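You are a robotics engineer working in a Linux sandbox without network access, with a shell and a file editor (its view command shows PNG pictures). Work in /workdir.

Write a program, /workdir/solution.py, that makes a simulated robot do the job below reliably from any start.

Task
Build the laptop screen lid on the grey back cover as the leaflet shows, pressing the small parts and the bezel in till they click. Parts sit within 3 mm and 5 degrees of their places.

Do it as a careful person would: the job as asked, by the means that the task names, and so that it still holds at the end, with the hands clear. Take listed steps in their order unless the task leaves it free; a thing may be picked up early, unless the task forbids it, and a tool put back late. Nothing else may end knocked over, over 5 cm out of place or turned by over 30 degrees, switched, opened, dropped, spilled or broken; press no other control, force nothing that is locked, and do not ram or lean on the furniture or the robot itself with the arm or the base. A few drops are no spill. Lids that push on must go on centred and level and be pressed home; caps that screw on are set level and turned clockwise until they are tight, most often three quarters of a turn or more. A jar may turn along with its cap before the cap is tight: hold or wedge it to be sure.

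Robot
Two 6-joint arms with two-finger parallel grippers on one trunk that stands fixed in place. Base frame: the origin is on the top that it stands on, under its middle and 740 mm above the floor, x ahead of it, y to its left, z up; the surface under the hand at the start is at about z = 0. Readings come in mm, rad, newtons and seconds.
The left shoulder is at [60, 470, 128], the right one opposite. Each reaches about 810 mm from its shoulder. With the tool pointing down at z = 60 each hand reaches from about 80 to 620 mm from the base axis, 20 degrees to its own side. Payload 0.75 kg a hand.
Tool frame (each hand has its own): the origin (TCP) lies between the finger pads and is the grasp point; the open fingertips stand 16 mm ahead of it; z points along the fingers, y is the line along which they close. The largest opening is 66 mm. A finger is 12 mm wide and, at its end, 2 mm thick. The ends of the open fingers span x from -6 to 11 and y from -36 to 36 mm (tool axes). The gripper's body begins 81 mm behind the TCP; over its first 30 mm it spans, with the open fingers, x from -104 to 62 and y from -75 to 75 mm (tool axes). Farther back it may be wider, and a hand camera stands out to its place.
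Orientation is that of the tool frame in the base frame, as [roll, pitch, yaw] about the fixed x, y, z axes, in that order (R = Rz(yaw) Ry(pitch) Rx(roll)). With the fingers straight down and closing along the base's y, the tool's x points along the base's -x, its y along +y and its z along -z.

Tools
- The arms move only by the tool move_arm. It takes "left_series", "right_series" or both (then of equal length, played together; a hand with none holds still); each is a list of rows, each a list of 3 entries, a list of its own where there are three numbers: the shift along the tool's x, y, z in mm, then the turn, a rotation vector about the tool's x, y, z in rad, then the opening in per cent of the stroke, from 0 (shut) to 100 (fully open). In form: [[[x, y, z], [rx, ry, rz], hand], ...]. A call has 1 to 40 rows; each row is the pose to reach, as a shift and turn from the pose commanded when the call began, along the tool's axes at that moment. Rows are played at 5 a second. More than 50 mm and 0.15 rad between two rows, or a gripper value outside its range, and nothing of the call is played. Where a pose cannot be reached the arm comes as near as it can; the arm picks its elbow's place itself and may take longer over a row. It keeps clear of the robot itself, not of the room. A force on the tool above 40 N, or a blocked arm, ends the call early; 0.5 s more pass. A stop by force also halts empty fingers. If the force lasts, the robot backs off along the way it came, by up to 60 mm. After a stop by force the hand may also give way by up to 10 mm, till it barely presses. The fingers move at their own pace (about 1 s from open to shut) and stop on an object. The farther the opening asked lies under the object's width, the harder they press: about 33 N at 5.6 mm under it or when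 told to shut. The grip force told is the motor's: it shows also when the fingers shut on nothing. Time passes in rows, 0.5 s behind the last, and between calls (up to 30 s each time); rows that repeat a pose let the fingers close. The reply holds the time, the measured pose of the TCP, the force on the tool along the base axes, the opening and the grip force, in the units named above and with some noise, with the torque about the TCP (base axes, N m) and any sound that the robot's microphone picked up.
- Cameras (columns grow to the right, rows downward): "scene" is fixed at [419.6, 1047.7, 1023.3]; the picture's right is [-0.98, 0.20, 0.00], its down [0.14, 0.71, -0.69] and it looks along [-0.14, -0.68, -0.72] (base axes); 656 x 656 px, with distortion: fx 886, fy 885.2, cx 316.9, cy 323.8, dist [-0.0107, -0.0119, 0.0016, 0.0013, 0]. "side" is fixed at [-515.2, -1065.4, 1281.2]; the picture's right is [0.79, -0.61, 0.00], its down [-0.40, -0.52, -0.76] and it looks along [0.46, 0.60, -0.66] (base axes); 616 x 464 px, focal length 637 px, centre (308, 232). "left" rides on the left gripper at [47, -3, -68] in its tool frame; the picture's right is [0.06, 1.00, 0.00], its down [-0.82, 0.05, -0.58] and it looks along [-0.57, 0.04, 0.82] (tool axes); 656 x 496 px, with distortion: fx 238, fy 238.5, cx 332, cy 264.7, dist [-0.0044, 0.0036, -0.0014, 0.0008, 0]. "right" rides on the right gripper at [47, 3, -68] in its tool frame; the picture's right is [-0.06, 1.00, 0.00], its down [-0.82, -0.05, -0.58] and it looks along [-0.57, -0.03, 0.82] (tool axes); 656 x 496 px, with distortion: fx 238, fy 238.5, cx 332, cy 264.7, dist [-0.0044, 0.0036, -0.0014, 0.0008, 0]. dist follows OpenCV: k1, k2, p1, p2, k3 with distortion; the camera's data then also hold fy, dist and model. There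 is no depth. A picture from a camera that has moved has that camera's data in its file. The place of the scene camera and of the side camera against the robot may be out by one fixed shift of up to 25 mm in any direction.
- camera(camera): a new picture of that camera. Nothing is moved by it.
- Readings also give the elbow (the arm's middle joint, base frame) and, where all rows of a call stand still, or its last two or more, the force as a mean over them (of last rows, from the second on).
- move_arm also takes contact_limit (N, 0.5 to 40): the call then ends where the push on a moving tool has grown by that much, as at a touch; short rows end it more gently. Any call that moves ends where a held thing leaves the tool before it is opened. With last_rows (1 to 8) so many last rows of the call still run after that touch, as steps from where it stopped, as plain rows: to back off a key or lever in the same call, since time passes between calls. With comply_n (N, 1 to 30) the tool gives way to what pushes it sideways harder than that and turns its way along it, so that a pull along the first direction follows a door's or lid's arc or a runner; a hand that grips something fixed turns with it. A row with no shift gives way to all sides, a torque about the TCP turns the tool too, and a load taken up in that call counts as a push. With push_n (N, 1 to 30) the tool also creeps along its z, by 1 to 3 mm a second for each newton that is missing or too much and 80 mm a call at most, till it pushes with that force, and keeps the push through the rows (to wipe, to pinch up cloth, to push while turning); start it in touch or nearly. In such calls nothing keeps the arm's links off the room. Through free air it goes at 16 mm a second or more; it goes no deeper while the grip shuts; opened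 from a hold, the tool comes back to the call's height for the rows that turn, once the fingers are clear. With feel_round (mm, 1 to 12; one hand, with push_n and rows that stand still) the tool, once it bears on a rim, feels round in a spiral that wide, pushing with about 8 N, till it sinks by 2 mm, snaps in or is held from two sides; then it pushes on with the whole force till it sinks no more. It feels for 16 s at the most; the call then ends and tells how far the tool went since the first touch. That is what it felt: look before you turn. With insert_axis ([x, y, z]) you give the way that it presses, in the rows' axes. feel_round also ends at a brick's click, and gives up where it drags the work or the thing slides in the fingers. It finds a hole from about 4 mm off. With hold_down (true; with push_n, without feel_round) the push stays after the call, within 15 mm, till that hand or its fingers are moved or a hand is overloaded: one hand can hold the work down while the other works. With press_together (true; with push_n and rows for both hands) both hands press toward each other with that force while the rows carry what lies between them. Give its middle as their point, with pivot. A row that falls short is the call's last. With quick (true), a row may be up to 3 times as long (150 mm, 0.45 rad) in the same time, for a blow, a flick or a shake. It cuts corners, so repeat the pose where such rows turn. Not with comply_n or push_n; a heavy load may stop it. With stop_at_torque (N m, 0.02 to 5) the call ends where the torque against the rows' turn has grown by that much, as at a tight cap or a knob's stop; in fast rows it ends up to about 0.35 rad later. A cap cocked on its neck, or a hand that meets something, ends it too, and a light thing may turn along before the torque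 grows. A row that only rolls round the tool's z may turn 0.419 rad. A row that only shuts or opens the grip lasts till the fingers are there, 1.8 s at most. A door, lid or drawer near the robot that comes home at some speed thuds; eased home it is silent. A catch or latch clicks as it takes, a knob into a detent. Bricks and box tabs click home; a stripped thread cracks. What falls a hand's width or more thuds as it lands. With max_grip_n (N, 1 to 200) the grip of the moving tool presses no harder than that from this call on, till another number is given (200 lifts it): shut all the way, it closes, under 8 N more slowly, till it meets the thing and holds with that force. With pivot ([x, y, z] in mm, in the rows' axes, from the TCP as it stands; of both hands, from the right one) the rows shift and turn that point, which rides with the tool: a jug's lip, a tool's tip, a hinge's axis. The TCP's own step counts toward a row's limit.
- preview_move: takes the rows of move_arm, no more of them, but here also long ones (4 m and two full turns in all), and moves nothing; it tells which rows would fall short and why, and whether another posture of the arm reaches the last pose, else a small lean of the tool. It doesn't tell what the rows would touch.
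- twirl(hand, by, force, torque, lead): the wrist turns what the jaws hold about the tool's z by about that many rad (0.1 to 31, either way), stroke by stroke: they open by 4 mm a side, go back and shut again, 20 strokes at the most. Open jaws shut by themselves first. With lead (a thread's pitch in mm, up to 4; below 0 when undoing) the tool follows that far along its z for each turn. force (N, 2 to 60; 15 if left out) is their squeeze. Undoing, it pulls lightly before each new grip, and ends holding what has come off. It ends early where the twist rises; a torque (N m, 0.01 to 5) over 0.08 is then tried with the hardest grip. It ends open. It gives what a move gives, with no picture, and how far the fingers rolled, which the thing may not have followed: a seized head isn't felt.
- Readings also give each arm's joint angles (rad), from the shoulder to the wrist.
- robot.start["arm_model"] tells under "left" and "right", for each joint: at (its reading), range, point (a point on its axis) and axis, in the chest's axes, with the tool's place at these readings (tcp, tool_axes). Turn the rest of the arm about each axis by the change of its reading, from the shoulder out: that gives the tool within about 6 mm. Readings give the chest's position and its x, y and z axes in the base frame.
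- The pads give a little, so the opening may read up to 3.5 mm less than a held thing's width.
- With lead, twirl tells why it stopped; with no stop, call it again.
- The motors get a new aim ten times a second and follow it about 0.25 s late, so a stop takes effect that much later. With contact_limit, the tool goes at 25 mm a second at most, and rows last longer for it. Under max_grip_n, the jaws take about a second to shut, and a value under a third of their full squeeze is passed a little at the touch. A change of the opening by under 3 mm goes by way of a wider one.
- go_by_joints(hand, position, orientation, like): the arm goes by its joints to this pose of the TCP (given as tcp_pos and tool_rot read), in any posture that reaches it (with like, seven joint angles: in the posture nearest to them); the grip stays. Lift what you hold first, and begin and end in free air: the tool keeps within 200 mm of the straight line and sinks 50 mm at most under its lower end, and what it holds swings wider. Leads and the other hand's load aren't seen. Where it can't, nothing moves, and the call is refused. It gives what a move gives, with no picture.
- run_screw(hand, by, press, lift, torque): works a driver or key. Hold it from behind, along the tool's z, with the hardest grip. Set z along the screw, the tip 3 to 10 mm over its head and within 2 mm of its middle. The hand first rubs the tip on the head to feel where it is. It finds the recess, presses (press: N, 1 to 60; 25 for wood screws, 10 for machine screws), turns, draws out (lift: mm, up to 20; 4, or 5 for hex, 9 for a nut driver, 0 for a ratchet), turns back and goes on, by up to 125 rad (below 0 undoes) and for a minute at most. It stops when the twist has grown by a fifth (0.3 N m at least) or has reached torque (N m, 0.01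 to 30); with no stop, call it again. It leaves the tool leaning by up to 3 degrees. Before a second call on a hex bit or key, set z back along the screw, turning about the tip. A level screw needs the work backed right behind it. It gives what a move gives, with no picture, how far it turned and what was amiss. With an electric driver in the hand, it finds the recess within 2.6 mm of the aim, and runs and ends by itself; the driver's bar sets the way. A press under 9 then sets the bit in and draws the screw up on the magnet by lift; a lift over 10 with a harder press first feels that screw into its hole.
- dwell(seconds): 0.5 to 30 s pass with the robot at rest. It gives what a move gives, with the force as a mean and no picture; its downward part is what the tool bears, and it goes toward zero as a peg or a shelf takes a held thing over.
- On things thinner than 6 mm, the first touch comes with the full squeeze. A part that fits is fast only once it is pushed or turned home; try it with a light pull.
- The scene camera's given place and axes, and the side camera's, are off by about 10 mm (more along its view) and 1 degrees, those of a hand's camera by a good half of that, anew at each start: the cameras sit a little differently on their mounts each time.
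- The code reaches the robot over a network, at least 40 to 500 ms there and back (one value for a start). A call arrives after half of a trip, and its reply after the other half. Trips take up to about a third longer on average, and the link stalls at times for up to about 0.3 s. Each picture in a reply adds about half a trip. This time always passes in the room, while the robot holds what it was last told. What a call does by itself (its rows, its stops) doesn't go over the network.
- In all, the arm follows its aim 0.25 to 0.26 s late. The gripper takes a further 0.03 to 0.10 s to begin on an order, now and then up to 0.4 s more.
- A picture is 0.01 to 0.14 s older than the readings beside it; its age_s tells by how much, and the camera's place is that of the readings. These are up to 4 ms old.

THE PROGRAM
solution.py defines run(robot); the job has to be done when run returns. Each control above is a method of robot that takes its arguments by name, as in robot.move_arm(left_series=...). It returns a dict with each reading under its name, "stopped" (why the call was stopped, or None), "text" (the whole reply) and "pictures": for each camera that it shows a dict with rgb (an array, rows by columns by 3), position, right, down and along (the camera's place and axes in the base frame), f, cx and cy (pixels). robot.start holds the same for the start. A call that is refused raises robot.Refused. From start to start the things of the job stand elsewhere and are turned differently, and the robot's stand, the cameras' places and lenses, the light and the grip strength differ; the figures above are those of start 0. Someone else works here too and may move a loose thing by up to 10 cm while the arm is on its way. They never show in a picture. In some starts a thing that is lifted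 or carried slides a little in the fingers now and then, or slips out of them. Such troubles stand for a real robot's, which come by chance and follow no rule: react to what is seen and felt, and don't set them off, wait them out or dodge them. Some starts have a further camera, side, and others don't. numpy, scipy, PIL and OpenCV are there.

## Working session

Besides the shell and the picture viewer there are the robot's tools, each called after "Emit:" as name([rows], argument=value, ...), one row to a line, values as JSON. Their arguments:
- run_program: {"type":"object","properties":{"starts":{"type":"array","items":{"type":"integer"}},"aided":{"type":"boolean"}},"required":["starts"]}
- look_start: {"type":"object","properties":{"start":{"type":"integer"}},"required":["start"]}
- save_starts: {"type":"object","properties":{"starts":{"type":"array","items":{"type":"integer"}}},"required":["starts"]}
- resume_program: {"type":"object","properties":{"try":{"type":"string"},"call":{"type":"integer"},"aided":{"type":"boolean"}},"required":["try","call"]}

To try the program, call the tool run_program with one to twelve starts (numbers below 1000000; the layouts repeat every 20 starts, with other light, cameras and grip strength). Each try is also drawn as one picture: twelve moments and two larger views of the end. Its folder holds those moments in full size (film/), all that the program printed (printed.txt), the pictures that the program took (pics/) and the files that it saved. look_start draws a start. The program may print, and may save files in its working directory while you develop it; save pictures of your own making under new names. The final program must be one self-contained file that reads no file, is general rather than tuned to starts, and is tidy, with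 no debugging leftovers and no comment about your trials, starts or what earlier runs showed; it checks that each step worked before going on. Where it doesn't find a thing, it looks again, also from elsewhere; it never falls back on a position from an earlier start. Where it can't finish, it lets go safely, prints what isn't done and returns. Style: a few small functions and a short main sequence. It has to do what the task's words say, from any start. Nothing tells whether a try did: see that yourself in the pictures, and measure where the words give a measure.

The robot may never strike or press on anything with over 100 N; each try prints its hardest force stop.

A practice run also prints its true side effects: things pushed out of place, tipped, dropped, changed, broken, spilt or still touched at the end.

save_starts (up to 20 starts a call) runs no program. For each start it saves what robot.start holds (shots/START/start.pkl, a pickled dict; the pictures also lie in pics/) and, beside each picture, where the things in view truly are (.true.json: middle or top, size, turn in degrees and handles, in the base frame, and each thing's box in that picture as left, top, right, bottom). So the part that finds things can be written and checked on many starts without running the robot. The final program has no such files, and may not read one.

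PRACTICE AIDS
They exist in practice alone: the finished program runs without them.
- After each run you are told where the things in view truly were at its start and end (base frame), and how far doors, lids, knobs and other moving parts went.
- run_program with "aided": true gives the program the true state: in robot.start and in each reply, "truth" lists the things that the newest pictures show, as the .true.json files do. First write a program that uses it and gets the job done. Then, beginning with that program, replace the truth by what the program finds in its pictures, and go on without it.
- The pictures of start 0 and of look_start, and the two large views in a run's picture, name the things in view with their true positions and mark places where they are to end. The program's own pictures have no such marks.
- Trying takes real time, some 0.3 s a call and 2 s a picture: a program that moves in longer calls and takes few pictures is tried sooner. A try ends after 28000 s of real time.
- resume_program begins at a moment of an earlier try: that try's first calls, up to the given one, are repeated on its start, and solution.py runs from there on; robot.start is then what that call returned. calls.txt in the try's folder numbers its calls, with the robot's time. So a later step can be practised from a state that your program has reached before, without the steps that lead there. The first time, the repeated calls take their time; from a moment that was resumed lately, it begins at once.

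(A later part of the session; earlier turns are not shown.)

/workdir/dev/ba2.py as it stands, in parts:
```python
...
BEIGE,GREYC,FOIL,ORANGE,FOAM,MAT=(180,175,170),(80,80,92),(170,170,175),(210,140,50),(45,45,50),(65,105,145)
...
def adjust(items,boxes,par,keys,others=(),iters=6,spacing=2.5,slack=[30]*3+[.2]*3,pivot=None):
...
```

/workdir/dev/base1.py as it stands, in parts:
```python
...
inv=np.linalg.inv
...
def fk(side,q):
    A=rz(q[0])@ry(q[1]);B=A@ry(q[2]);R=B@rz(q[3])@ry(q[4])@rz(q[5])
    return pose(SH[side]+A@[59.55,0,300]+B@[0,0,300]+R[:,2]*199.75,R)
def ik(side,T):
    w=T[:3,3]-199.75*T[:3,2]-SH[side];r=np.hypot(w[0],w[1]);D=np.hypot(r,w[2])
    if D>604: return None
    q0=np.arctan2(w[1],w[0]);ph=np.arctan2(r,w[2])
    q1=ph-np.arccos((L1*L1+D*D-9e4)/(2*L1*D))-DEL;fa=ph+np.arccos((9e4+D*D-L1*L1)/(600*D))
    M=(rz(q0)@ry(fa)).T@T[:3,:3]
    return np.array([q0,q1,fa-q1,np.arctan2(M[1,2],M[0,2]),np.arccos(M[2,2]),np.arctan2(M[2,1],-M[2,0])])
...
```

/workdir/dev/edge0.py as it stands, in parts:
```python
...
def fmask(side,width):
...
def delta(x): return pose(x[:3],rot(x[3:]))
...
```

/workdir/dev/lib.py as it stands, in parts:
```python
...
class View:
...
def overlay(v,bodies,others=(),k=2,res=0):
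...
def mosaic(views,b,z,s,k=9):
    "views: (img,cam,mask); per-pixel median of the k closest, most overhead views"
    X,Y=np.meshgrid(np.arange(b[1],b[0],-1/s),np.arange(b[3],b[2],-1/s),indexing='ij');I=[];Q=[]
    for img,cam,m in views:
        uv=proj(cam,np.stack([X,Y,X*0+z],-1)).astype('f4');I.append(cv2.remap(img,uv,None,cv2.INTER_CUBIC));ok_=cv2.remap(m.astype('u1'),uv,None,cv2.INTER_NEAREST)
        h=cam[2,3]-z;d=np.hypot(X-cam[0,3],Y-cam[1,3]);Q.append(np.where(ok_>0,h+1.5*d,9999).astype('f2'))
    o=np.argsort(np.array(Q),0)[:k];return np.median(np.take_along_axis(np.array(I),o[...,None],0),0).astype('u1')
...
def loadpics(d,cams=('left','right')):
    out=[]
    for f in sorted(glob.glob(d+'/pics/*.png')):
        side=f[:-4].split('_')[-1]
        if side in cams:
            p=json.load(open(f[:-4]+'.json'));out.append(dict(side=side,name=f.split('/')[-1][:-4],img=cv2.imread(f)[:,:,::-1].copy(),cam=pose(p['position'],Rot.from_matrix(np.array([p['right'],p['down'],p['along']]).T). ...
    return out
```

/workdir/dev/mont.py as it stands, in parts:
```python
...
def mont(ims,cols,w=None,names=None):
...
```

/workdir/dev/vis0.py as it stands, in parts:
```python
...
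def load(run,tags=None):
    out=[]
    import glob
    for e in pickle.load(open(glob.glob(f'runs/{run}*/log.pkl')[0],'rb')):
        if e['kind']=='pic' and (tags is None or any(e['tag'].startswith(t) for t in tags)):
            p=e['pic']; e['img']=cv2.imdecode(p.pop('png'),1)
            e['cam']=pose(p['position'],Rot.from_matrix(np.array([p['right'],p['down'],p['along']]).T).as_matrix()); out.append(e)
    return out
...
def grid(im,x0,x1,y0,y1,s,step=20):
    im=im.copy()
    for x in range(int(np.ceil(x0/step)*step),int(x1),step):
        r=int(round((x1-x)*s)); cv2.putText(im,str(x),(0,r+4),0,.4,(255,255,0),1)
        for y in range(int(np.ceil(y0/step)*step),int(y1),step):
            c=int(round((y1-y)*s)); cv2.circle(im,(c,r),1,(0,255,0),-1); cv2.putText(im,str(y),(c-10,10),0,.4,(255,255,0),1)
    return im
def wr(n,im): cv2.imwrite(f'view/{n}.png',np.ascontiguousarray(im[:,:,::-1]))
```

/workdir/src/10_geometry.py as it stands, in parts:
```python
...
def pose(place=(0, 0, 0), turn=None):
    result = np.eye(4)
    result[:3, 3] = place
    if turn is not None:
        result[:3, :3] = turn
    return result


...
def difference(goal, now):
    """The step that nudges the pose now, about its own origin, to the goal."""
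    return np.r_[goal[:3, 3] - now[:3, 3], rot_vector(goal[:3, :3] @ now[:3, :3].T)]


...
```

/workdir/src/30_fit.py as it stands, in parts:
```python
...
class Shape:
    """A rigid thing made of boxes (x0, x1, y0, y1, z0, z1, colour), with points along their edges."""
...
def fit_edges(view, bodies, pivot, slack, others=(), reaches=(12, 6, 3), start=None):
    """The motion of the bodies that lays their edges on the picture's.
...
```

View /workdir/view/a.png

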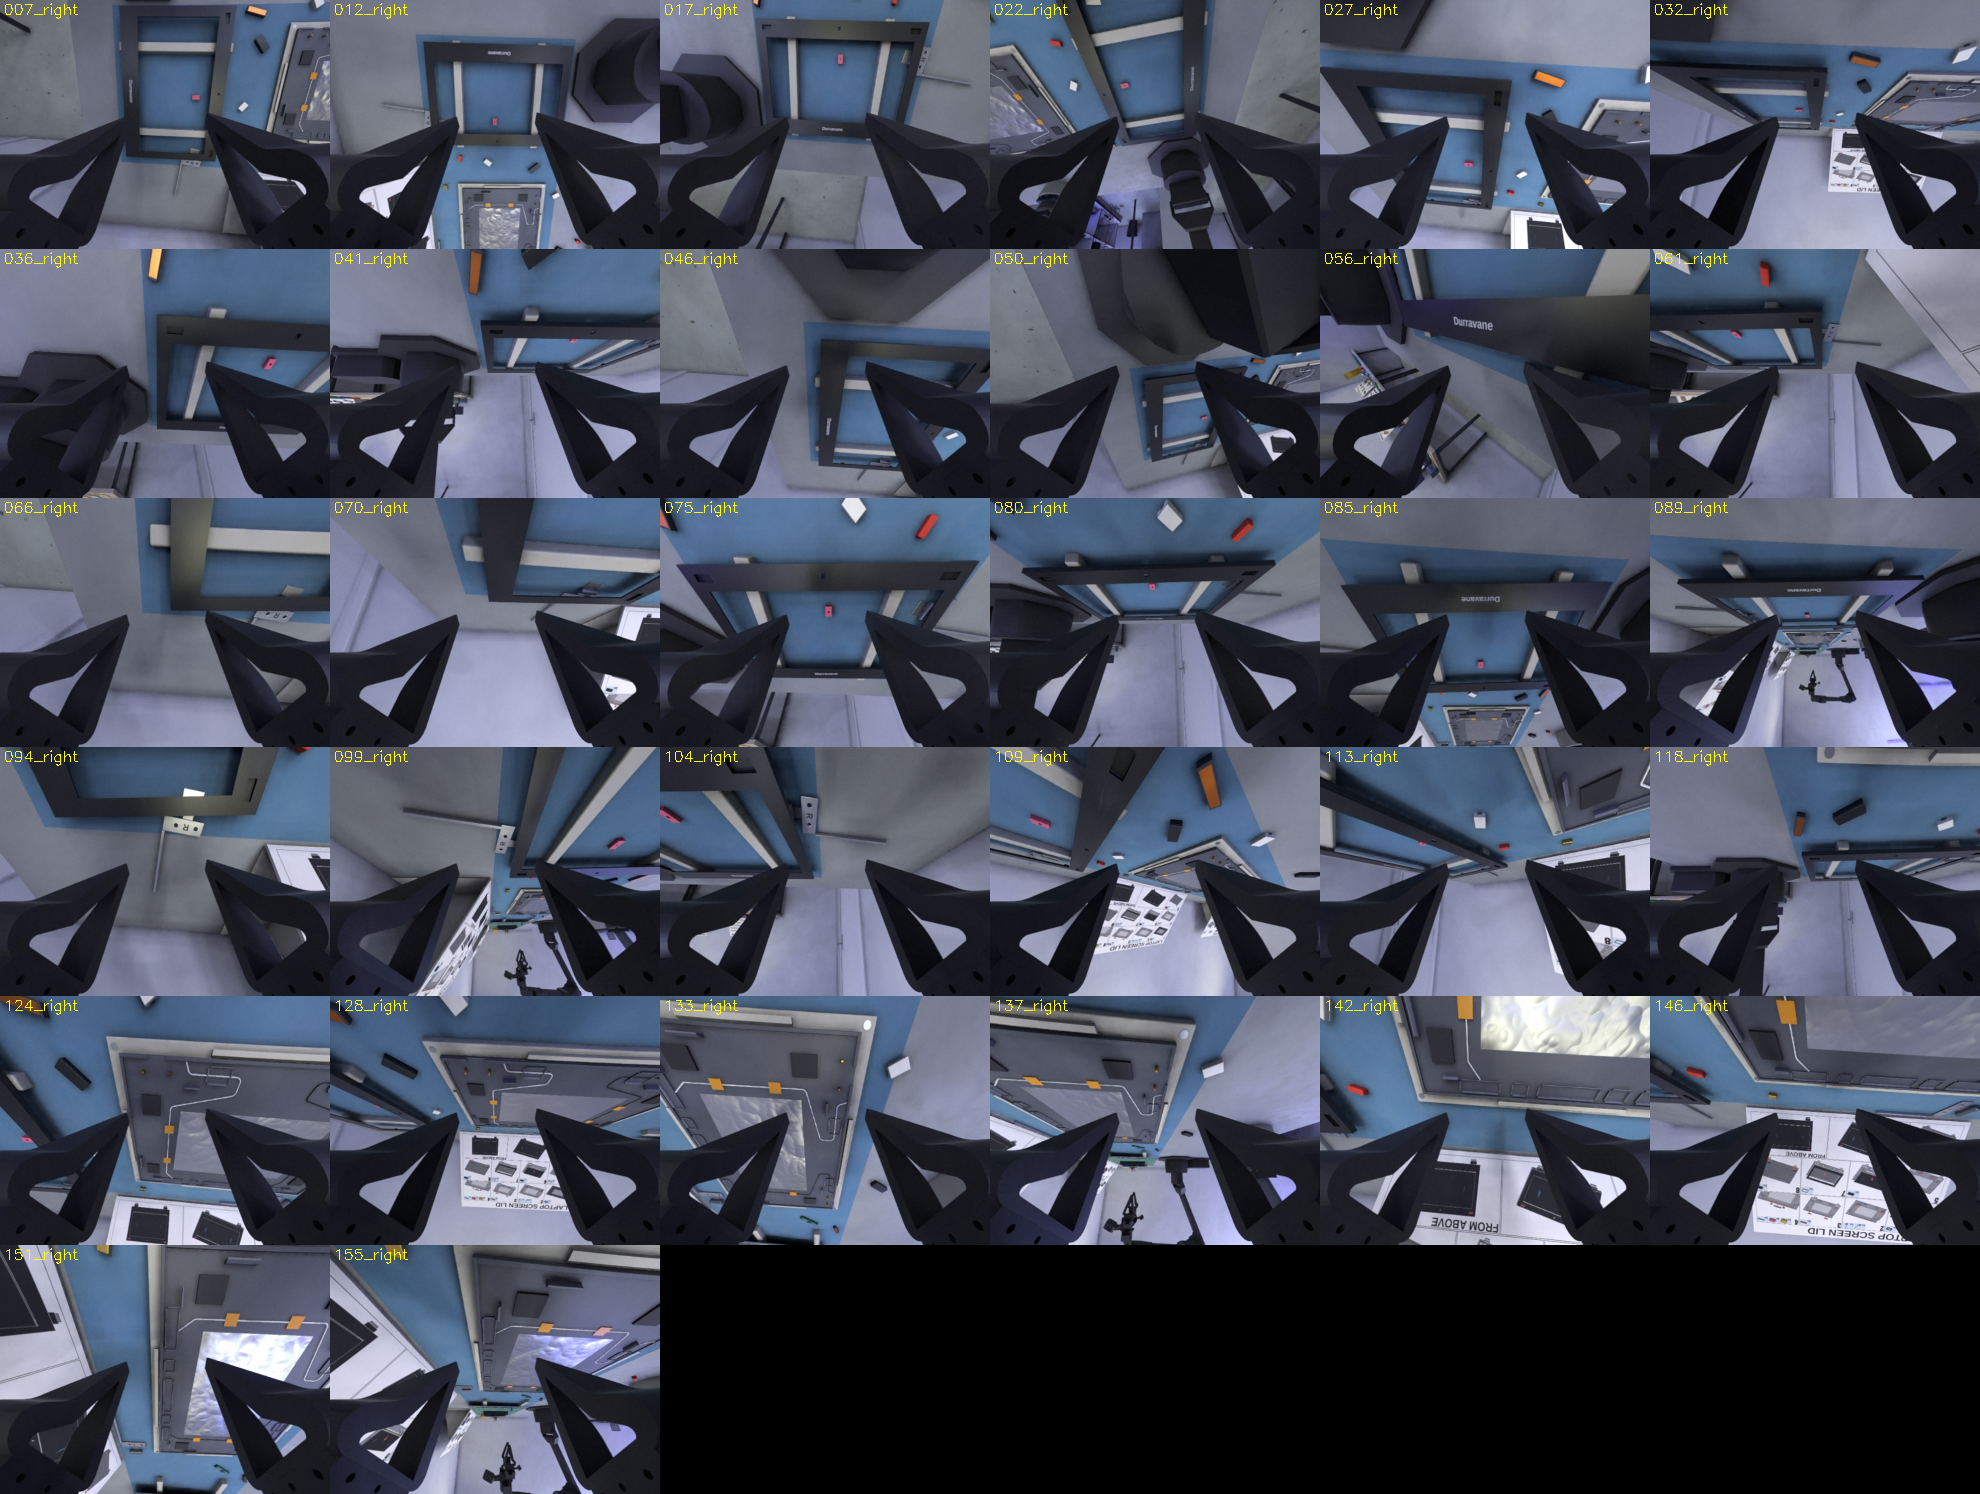

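```bash
cd /workdir && cat > dev/cal5.py <<'EOF'
from lib import *
from scipy.optimize import least_squares
import os
if not os.path.exists('dev/cal5.pkl'):
    E=pickle.load(open('dev/ba5c.pkl','rb'));out={}
    for e in E: e['W']=pose([313,-50,0])@e['true'];e['X']=inv(e['T'])@e['cam']
    for side in('left','right'):
        G=[e for e in E[:60] if e['side']==side];X=G[0]['X'].copy();X[:3,3]=np.mean([e['X'][:3,3] for e in G],0);X[:3,:3]=Rot.from_matrix([e['X'][:3,:3] for e in G]).mean().as_matrix()
        for e in G: e['q']=ik(side,e['cam']@inv(X))
        pr=np.r_[[20]*6,[.1]*3,[50]*3,[.03]*3]
        def res(x): return np.r_[np.ravel([difference(e['W']@inv(X),pose(x[12:15])@fk(side,e['q']+x[:6])@edge0.delta(x[6:12]))*[1,1,1,200,200,200] for e in G]),x*pr]
        x=least_squares(res,np.zeros(15),x_scale='jac',loss='soft_l1').x;out[side]=(x,X);print(side,x[:6]*1e3,x[6:9],x[9:12]*1e3,x[12:])
    pickle.dump(out,open('dev/cal5.pkl','wb'))
CAL=pickle.load(open('dev/cal5.pkl','rb'))
def true_cam(side,cam):
    x,X=CAL[side];return pose(x[12:15])@fk(side,ik(side,cam@inv(X))+x[:6])@edge0.delta(x[6:12])@X
def multi(v,S,T,n,others=(),slack=[6]*3+[.03]*3,rng=np.random.default_rng(0)):
    return max((fit_edges(v,[(S,T)],T[:3,3],slack,others,(12,6,3),rng.normal(0,.5,6)*slack*(k>0)) for k in range(n)),key=lambda r:r.score)
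EOF
cat > dev/m_bezel.py <<'EOF'
from cal5 import *
from ba2 import adjust
BLK=(35,35,38)
par=dict(sx=130,top=84,bot=72,z0=14,px=128,py=93,pl=8.8,pw=4.3,pz=17)
def boxes(p):
    g=type('P',(),p)
    B=[(-145,145,-102.5,-g.bot,g.z0,21,BLK),(-g.px+g.pl,g.px-g.pl,g.top,102.5,g.z0,21,BLK)]
    for s in(-1,1):
        B+=[(s*g.sx,s*145,-g.bot,g.top,g.z0,21,BLK),(s*(g.px+g.pl),s*145,g.top,102.5,g.z0,21,BLK),
            (s*(g.px-g.pl),s*(g.px+g.pl),g.top,g.py-g.pw,g.z0,21,BLK),(s*(g.px-g.pl),s*(g.px+g.pl),g.py+g.pw,102.5,g.z0,21,BLK),(s*(g.px-g.pl),s*(g.px+g.pl),g.py-g.pw,g.py+g.pw,g.z0,g.pz,(20,20,20))]
    return B
P=loadpics('runs/008_start5',('right',))[1:22];items=[];S=Shape(boxes(par),2);T=pose([328,-415,0])
for p in P:
    v=View(p['img'],true_cam('right',p['cam']),edge0.fmask('right',66));r=multi(v,S,T,3);print(p['name'],round(r.score,2),end='; ');items.append([v,r.motion@T])
print(adjust(items,boxes,par,list(par),(),10,1.5,[6]*3+[.03]*3))
S=Shape(boxes(par),2)
ims=[overlay(items[i][0],[(S,items[i][1])]) for i in(4,9,15,17)]
wr('a',mont([(255*(i[:600]/255.)**.6).astype('u1') for i in ims],2,1000))
m=mosaic([(v.rgb,inv(T)@v.camera,v.free) for v,T in items],(-160,160,-120,120),21,4,5);wr('b',grid((255*(m/255.)**.6).astype('u1'),-160,160,-120,120,4))
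EOF
python3 dev/m_bezel.py
```

```text
left [ 16.3    1.97  -2.87 -51.05 -18.78 -24.57] [ 4.85  1.89 -5.37] [-12.78   0.32  -3.59] [-3.97  3.08 -1.31]
right [ 15.38   1.13  -4.56 -45.34  50.56 -64.18] [ 5.77  0.98 -5.28] [ 3.67 -5.04 -6.65] [ 8.86  1.71 -2.83]
007_right 0.48; 012_right 0.55; 017_right 0.46; 022_right 0.38; 027_right 0.49; 032_right 0.6; 036_right 0.5; 041_right 0.62; 046_right 0.54; 050_right 0.6; 056_right 0.42; 061_right 0.61; 066_right 0.49; 070_right 0.5; 075_right 0.24; 080_right 0.6; 085_right 0.49; 089_right 0.61; 094_right 0.5; 099_right 0.52; 104_right 0.45; 0.5337171054387579 {'sx': 129.04, 'top': 81.14, 'bot': 70.38, 'z0': 16.87, 'px': 126.11, 'py': 89.74, 'pl': 8.16, 'pw': 3.73, 'pz': 17.37}
[0.58 0.57 0.56 0.4  0.6  0.46 0.55 0.7  0.65 0.63 0.52 0.66 0.45 0.47 0.28 0.64 0.43 0.48 0.52 0.55 0.51]
```

View /workdir/view/a.png

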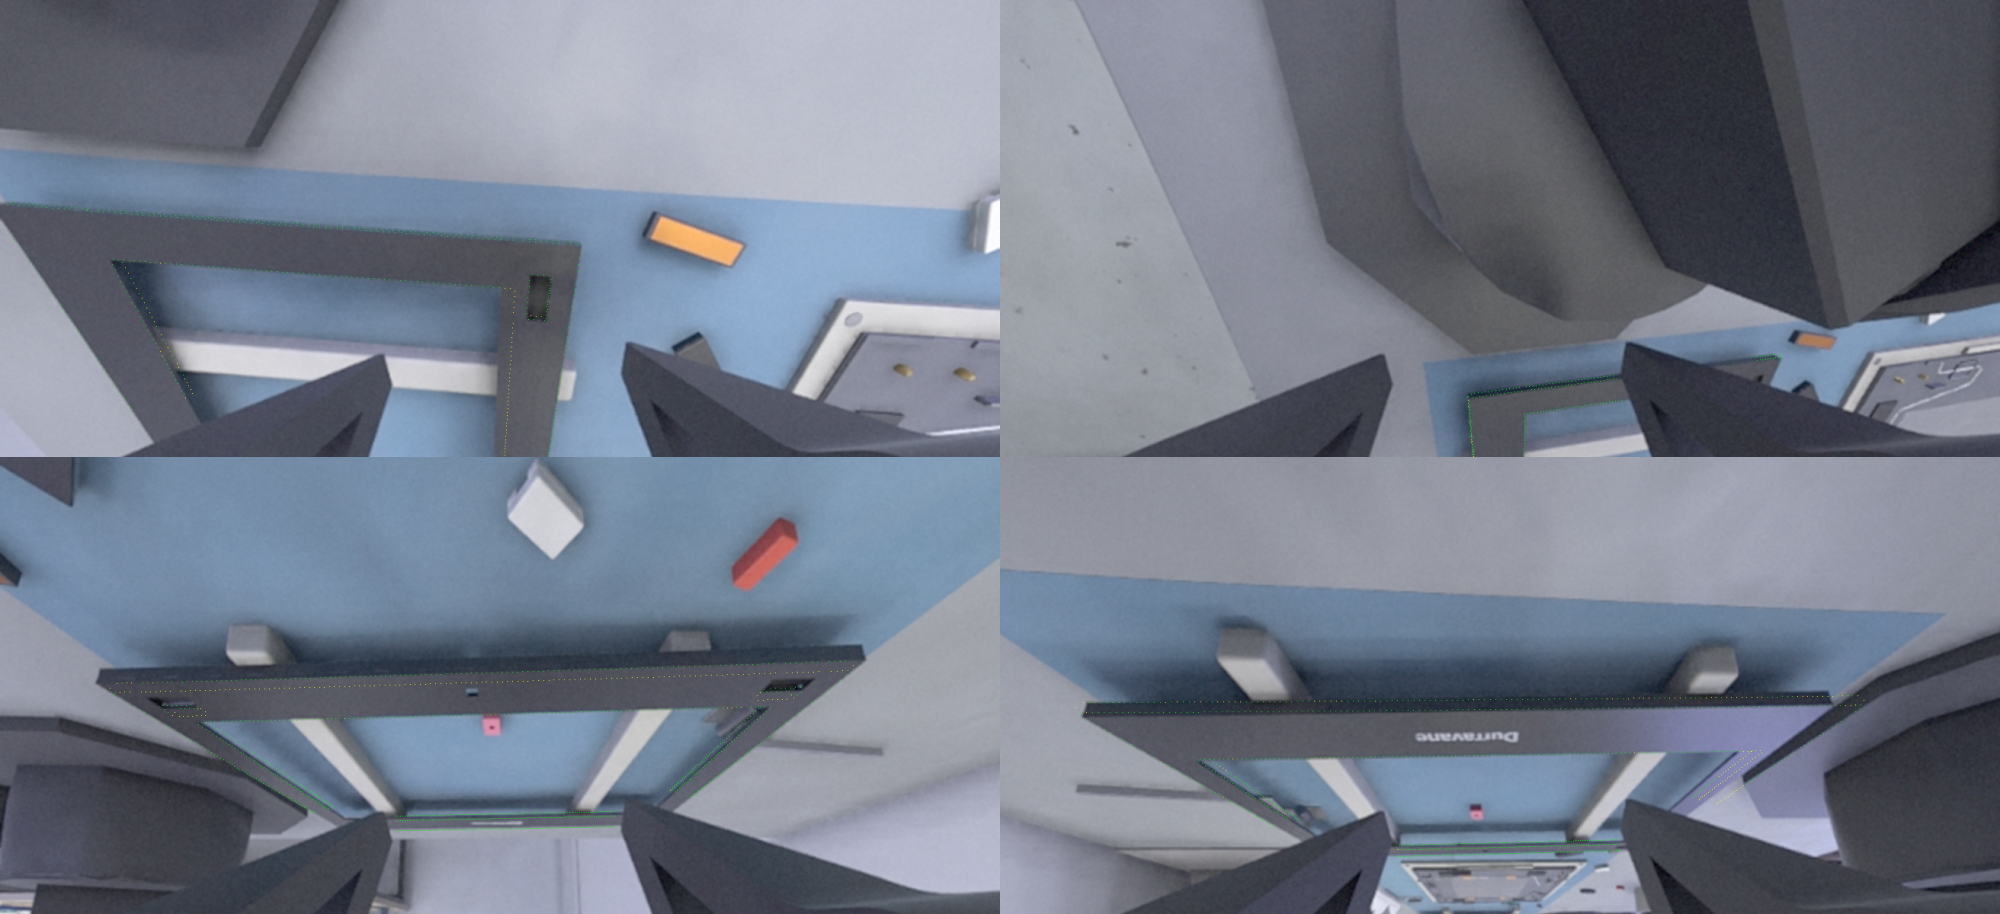

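```bash
cd /workdir && sed -i 's/^par=dict.*/par=dict(sx=129,top=77,bot=70.5,z0=17,px=126,py=90,pl=8.6,pw=4,pz=17.5)/; s/multi(v,S,T,3)/multi(v,S,T,8)/' dev/m_bezel.py && python3 dev/m_bezel.py
```

```text
007_right 0.66; 012_right 0.68; 017_right 0.67; 022_right 0.63; 027_right 0.63; 032_right 0.61; 036_right 0.61; 041_right 0.55; 046_right 0.69; 050_right 0.63; 056_right 0.73; 061_right 0.51; 066_right 0.5; 070_right 0.54; 075_right 0.48; 080_right 0.5; 085_right 0.49; 089_right 0.57; 094_right 0.53; 099_right 0.58; 104_right 0.41; 0.6997937276798795 {'sx': 128.59, 'top': 75.77, 'bot': 69.72, 'z0': 20.97, 'px': 125.69, 'py': 89.87, 'pl': 8.35, 'pw': 3.83, 'pz': 19.53}
[0.75 0.73 0.77 0.7  0.75 0.83 0.71 0.8  0.69 0.69 0.77 0.76 0.51 0.83 0.67 0.75 0.51 0.82 0.46 0.77 0.42]
```

View /workdir/view/a.png

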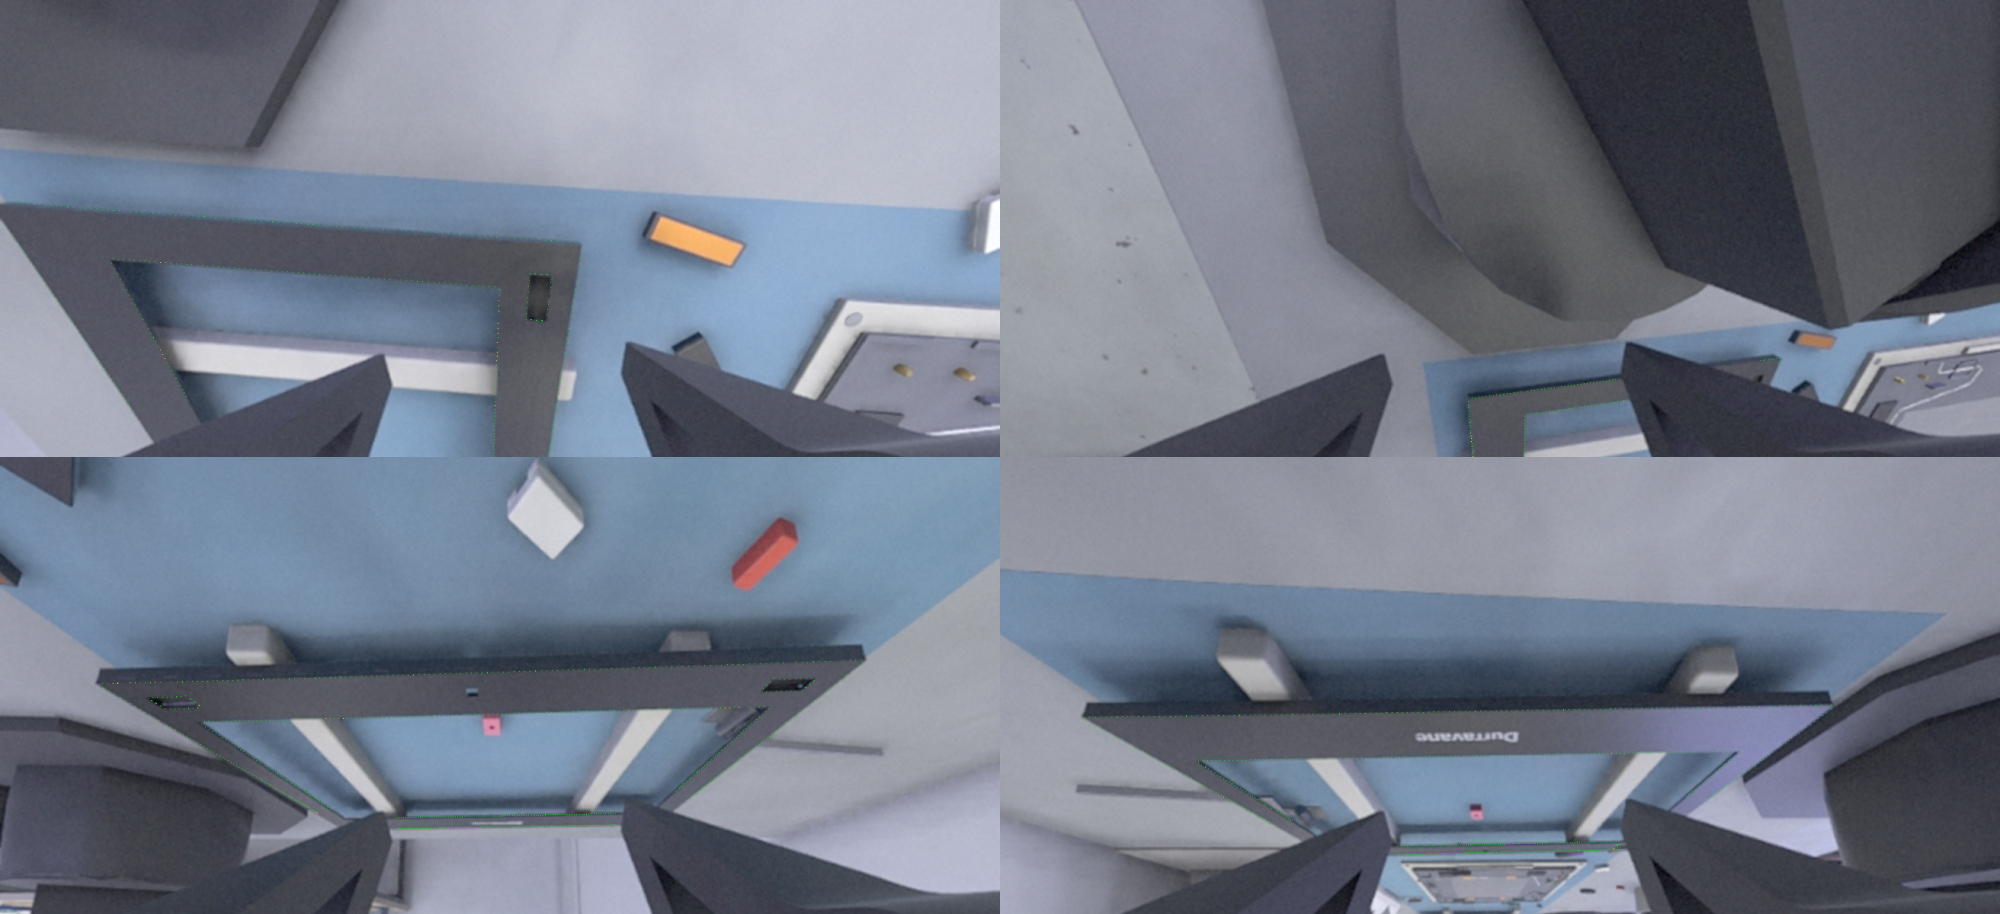

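View /workdir/view/b.png

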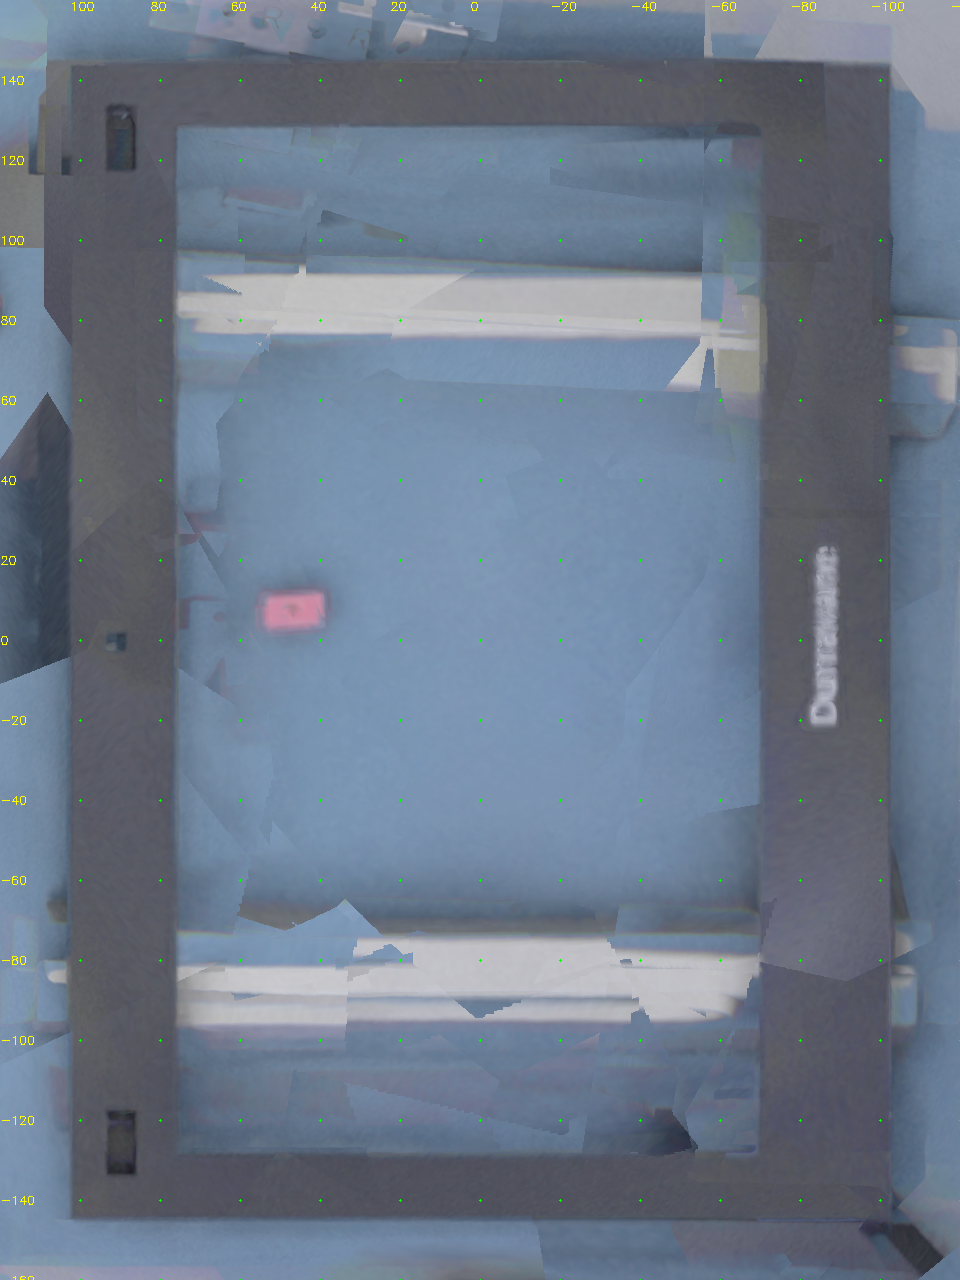

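```bash
cd /workdir && cat > dev/m_bezel.py <<'EOF'
from cal5 import *
from ba2 import adjust
BLK=(35,35,38);BEIGE=(180,175,170)
par=dict(sx=128.6,top=75.8,bot=69.7,z0=19.8,px=125.7,py=89.9,pl=8.4,pw=3.9,sk=16,b0=78,b1=92,bl=110,bh=12)
def boxes(p):
    g=type('P',(),p)
    B=[(-145,145,-102.5,-g.bot,g.z0,21,BLK),(-g.px+g.pl,g.px-g.pl,g.top,102.5,g.z0,21,BLK)]
    for s in(-1,1):
        B+=[(s*g.sx,s*145,-g.bot,g.top,g.z0,21,BLK),(s*(g.px+g.pl),s*145,g.top,102.5,g.z0,21,BLK),
            (s*(g.px-g.pl),s*(g.px+g.pl),g.top,g.py-g.pw,g.z0,21,BLK),(s*(g.px-g.pl),s*(g.px+g.pl),g.py+g.pw,102.5,g.z0,21,BLK),
            (-145,145,s*101,s*102.5,g.sk,g.z0,BLK),(s*143.5,s*145,-102.5,102.5,g.sk,g.z0,BLK),(s*g.b0,s*g.b1,-g.bl,g.bl,0,g.bh,BEIGE)]
    return B
P=loadpics('runs/008_start5',('right',))[1:22];items=[];S=Shape(boxes(par),2);T=pose([328,-415,0])
for p in P:
    v=View(p['img'],true_cam('right',p['cam']),edge0.fmask('right',66));r=multi(v,S,T,8);items.append([v,r.motion@T])
print(adjust(items,boxes,par,list(par),(),12,1.5,[6]*3+[.03]*3))
print(np.median([T[:3,3] for v,T in items],0))
S=Shape(boxes(par),2)
ims=[overlay(items[i][0],[(S,items[i][1])]) for i in(5,7,15,17)]
wr('a',mont([(255*(i[:600]/255.)**.6).astype('u1') for i in ims],2,1000))
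E=load('009',['panel','hinge','table']);wr('b',mont([e['img'] for e in E],4,500,[f"{i}{e['tag']}" for i,e in enumerate(E)]))
EOF
python3 dev/m_bezel.py
```

```text
0.6105426101921785 {'sx': 129.06, 'top': 75.78, 'bot': 69.8, 'z0': 21.12, 'px': 126.01, 'py': 89.9, 'pl': 8.28, 'pw': 3.85, 'sk': 14.72, 'b0': 77.43, 'b1': 92.47, 'bl': 109.45, 'bh': 13.25}
[0.73 0.7  0.74 0.7  0.7  0.77 0.71 0.75 0.71 0.66 0.52 0.46 0.46 0.49 0.65 0.66 0.45 0.58 0.44 0.46 0.47]
[ 328.54 -412.54   -1.05]
```

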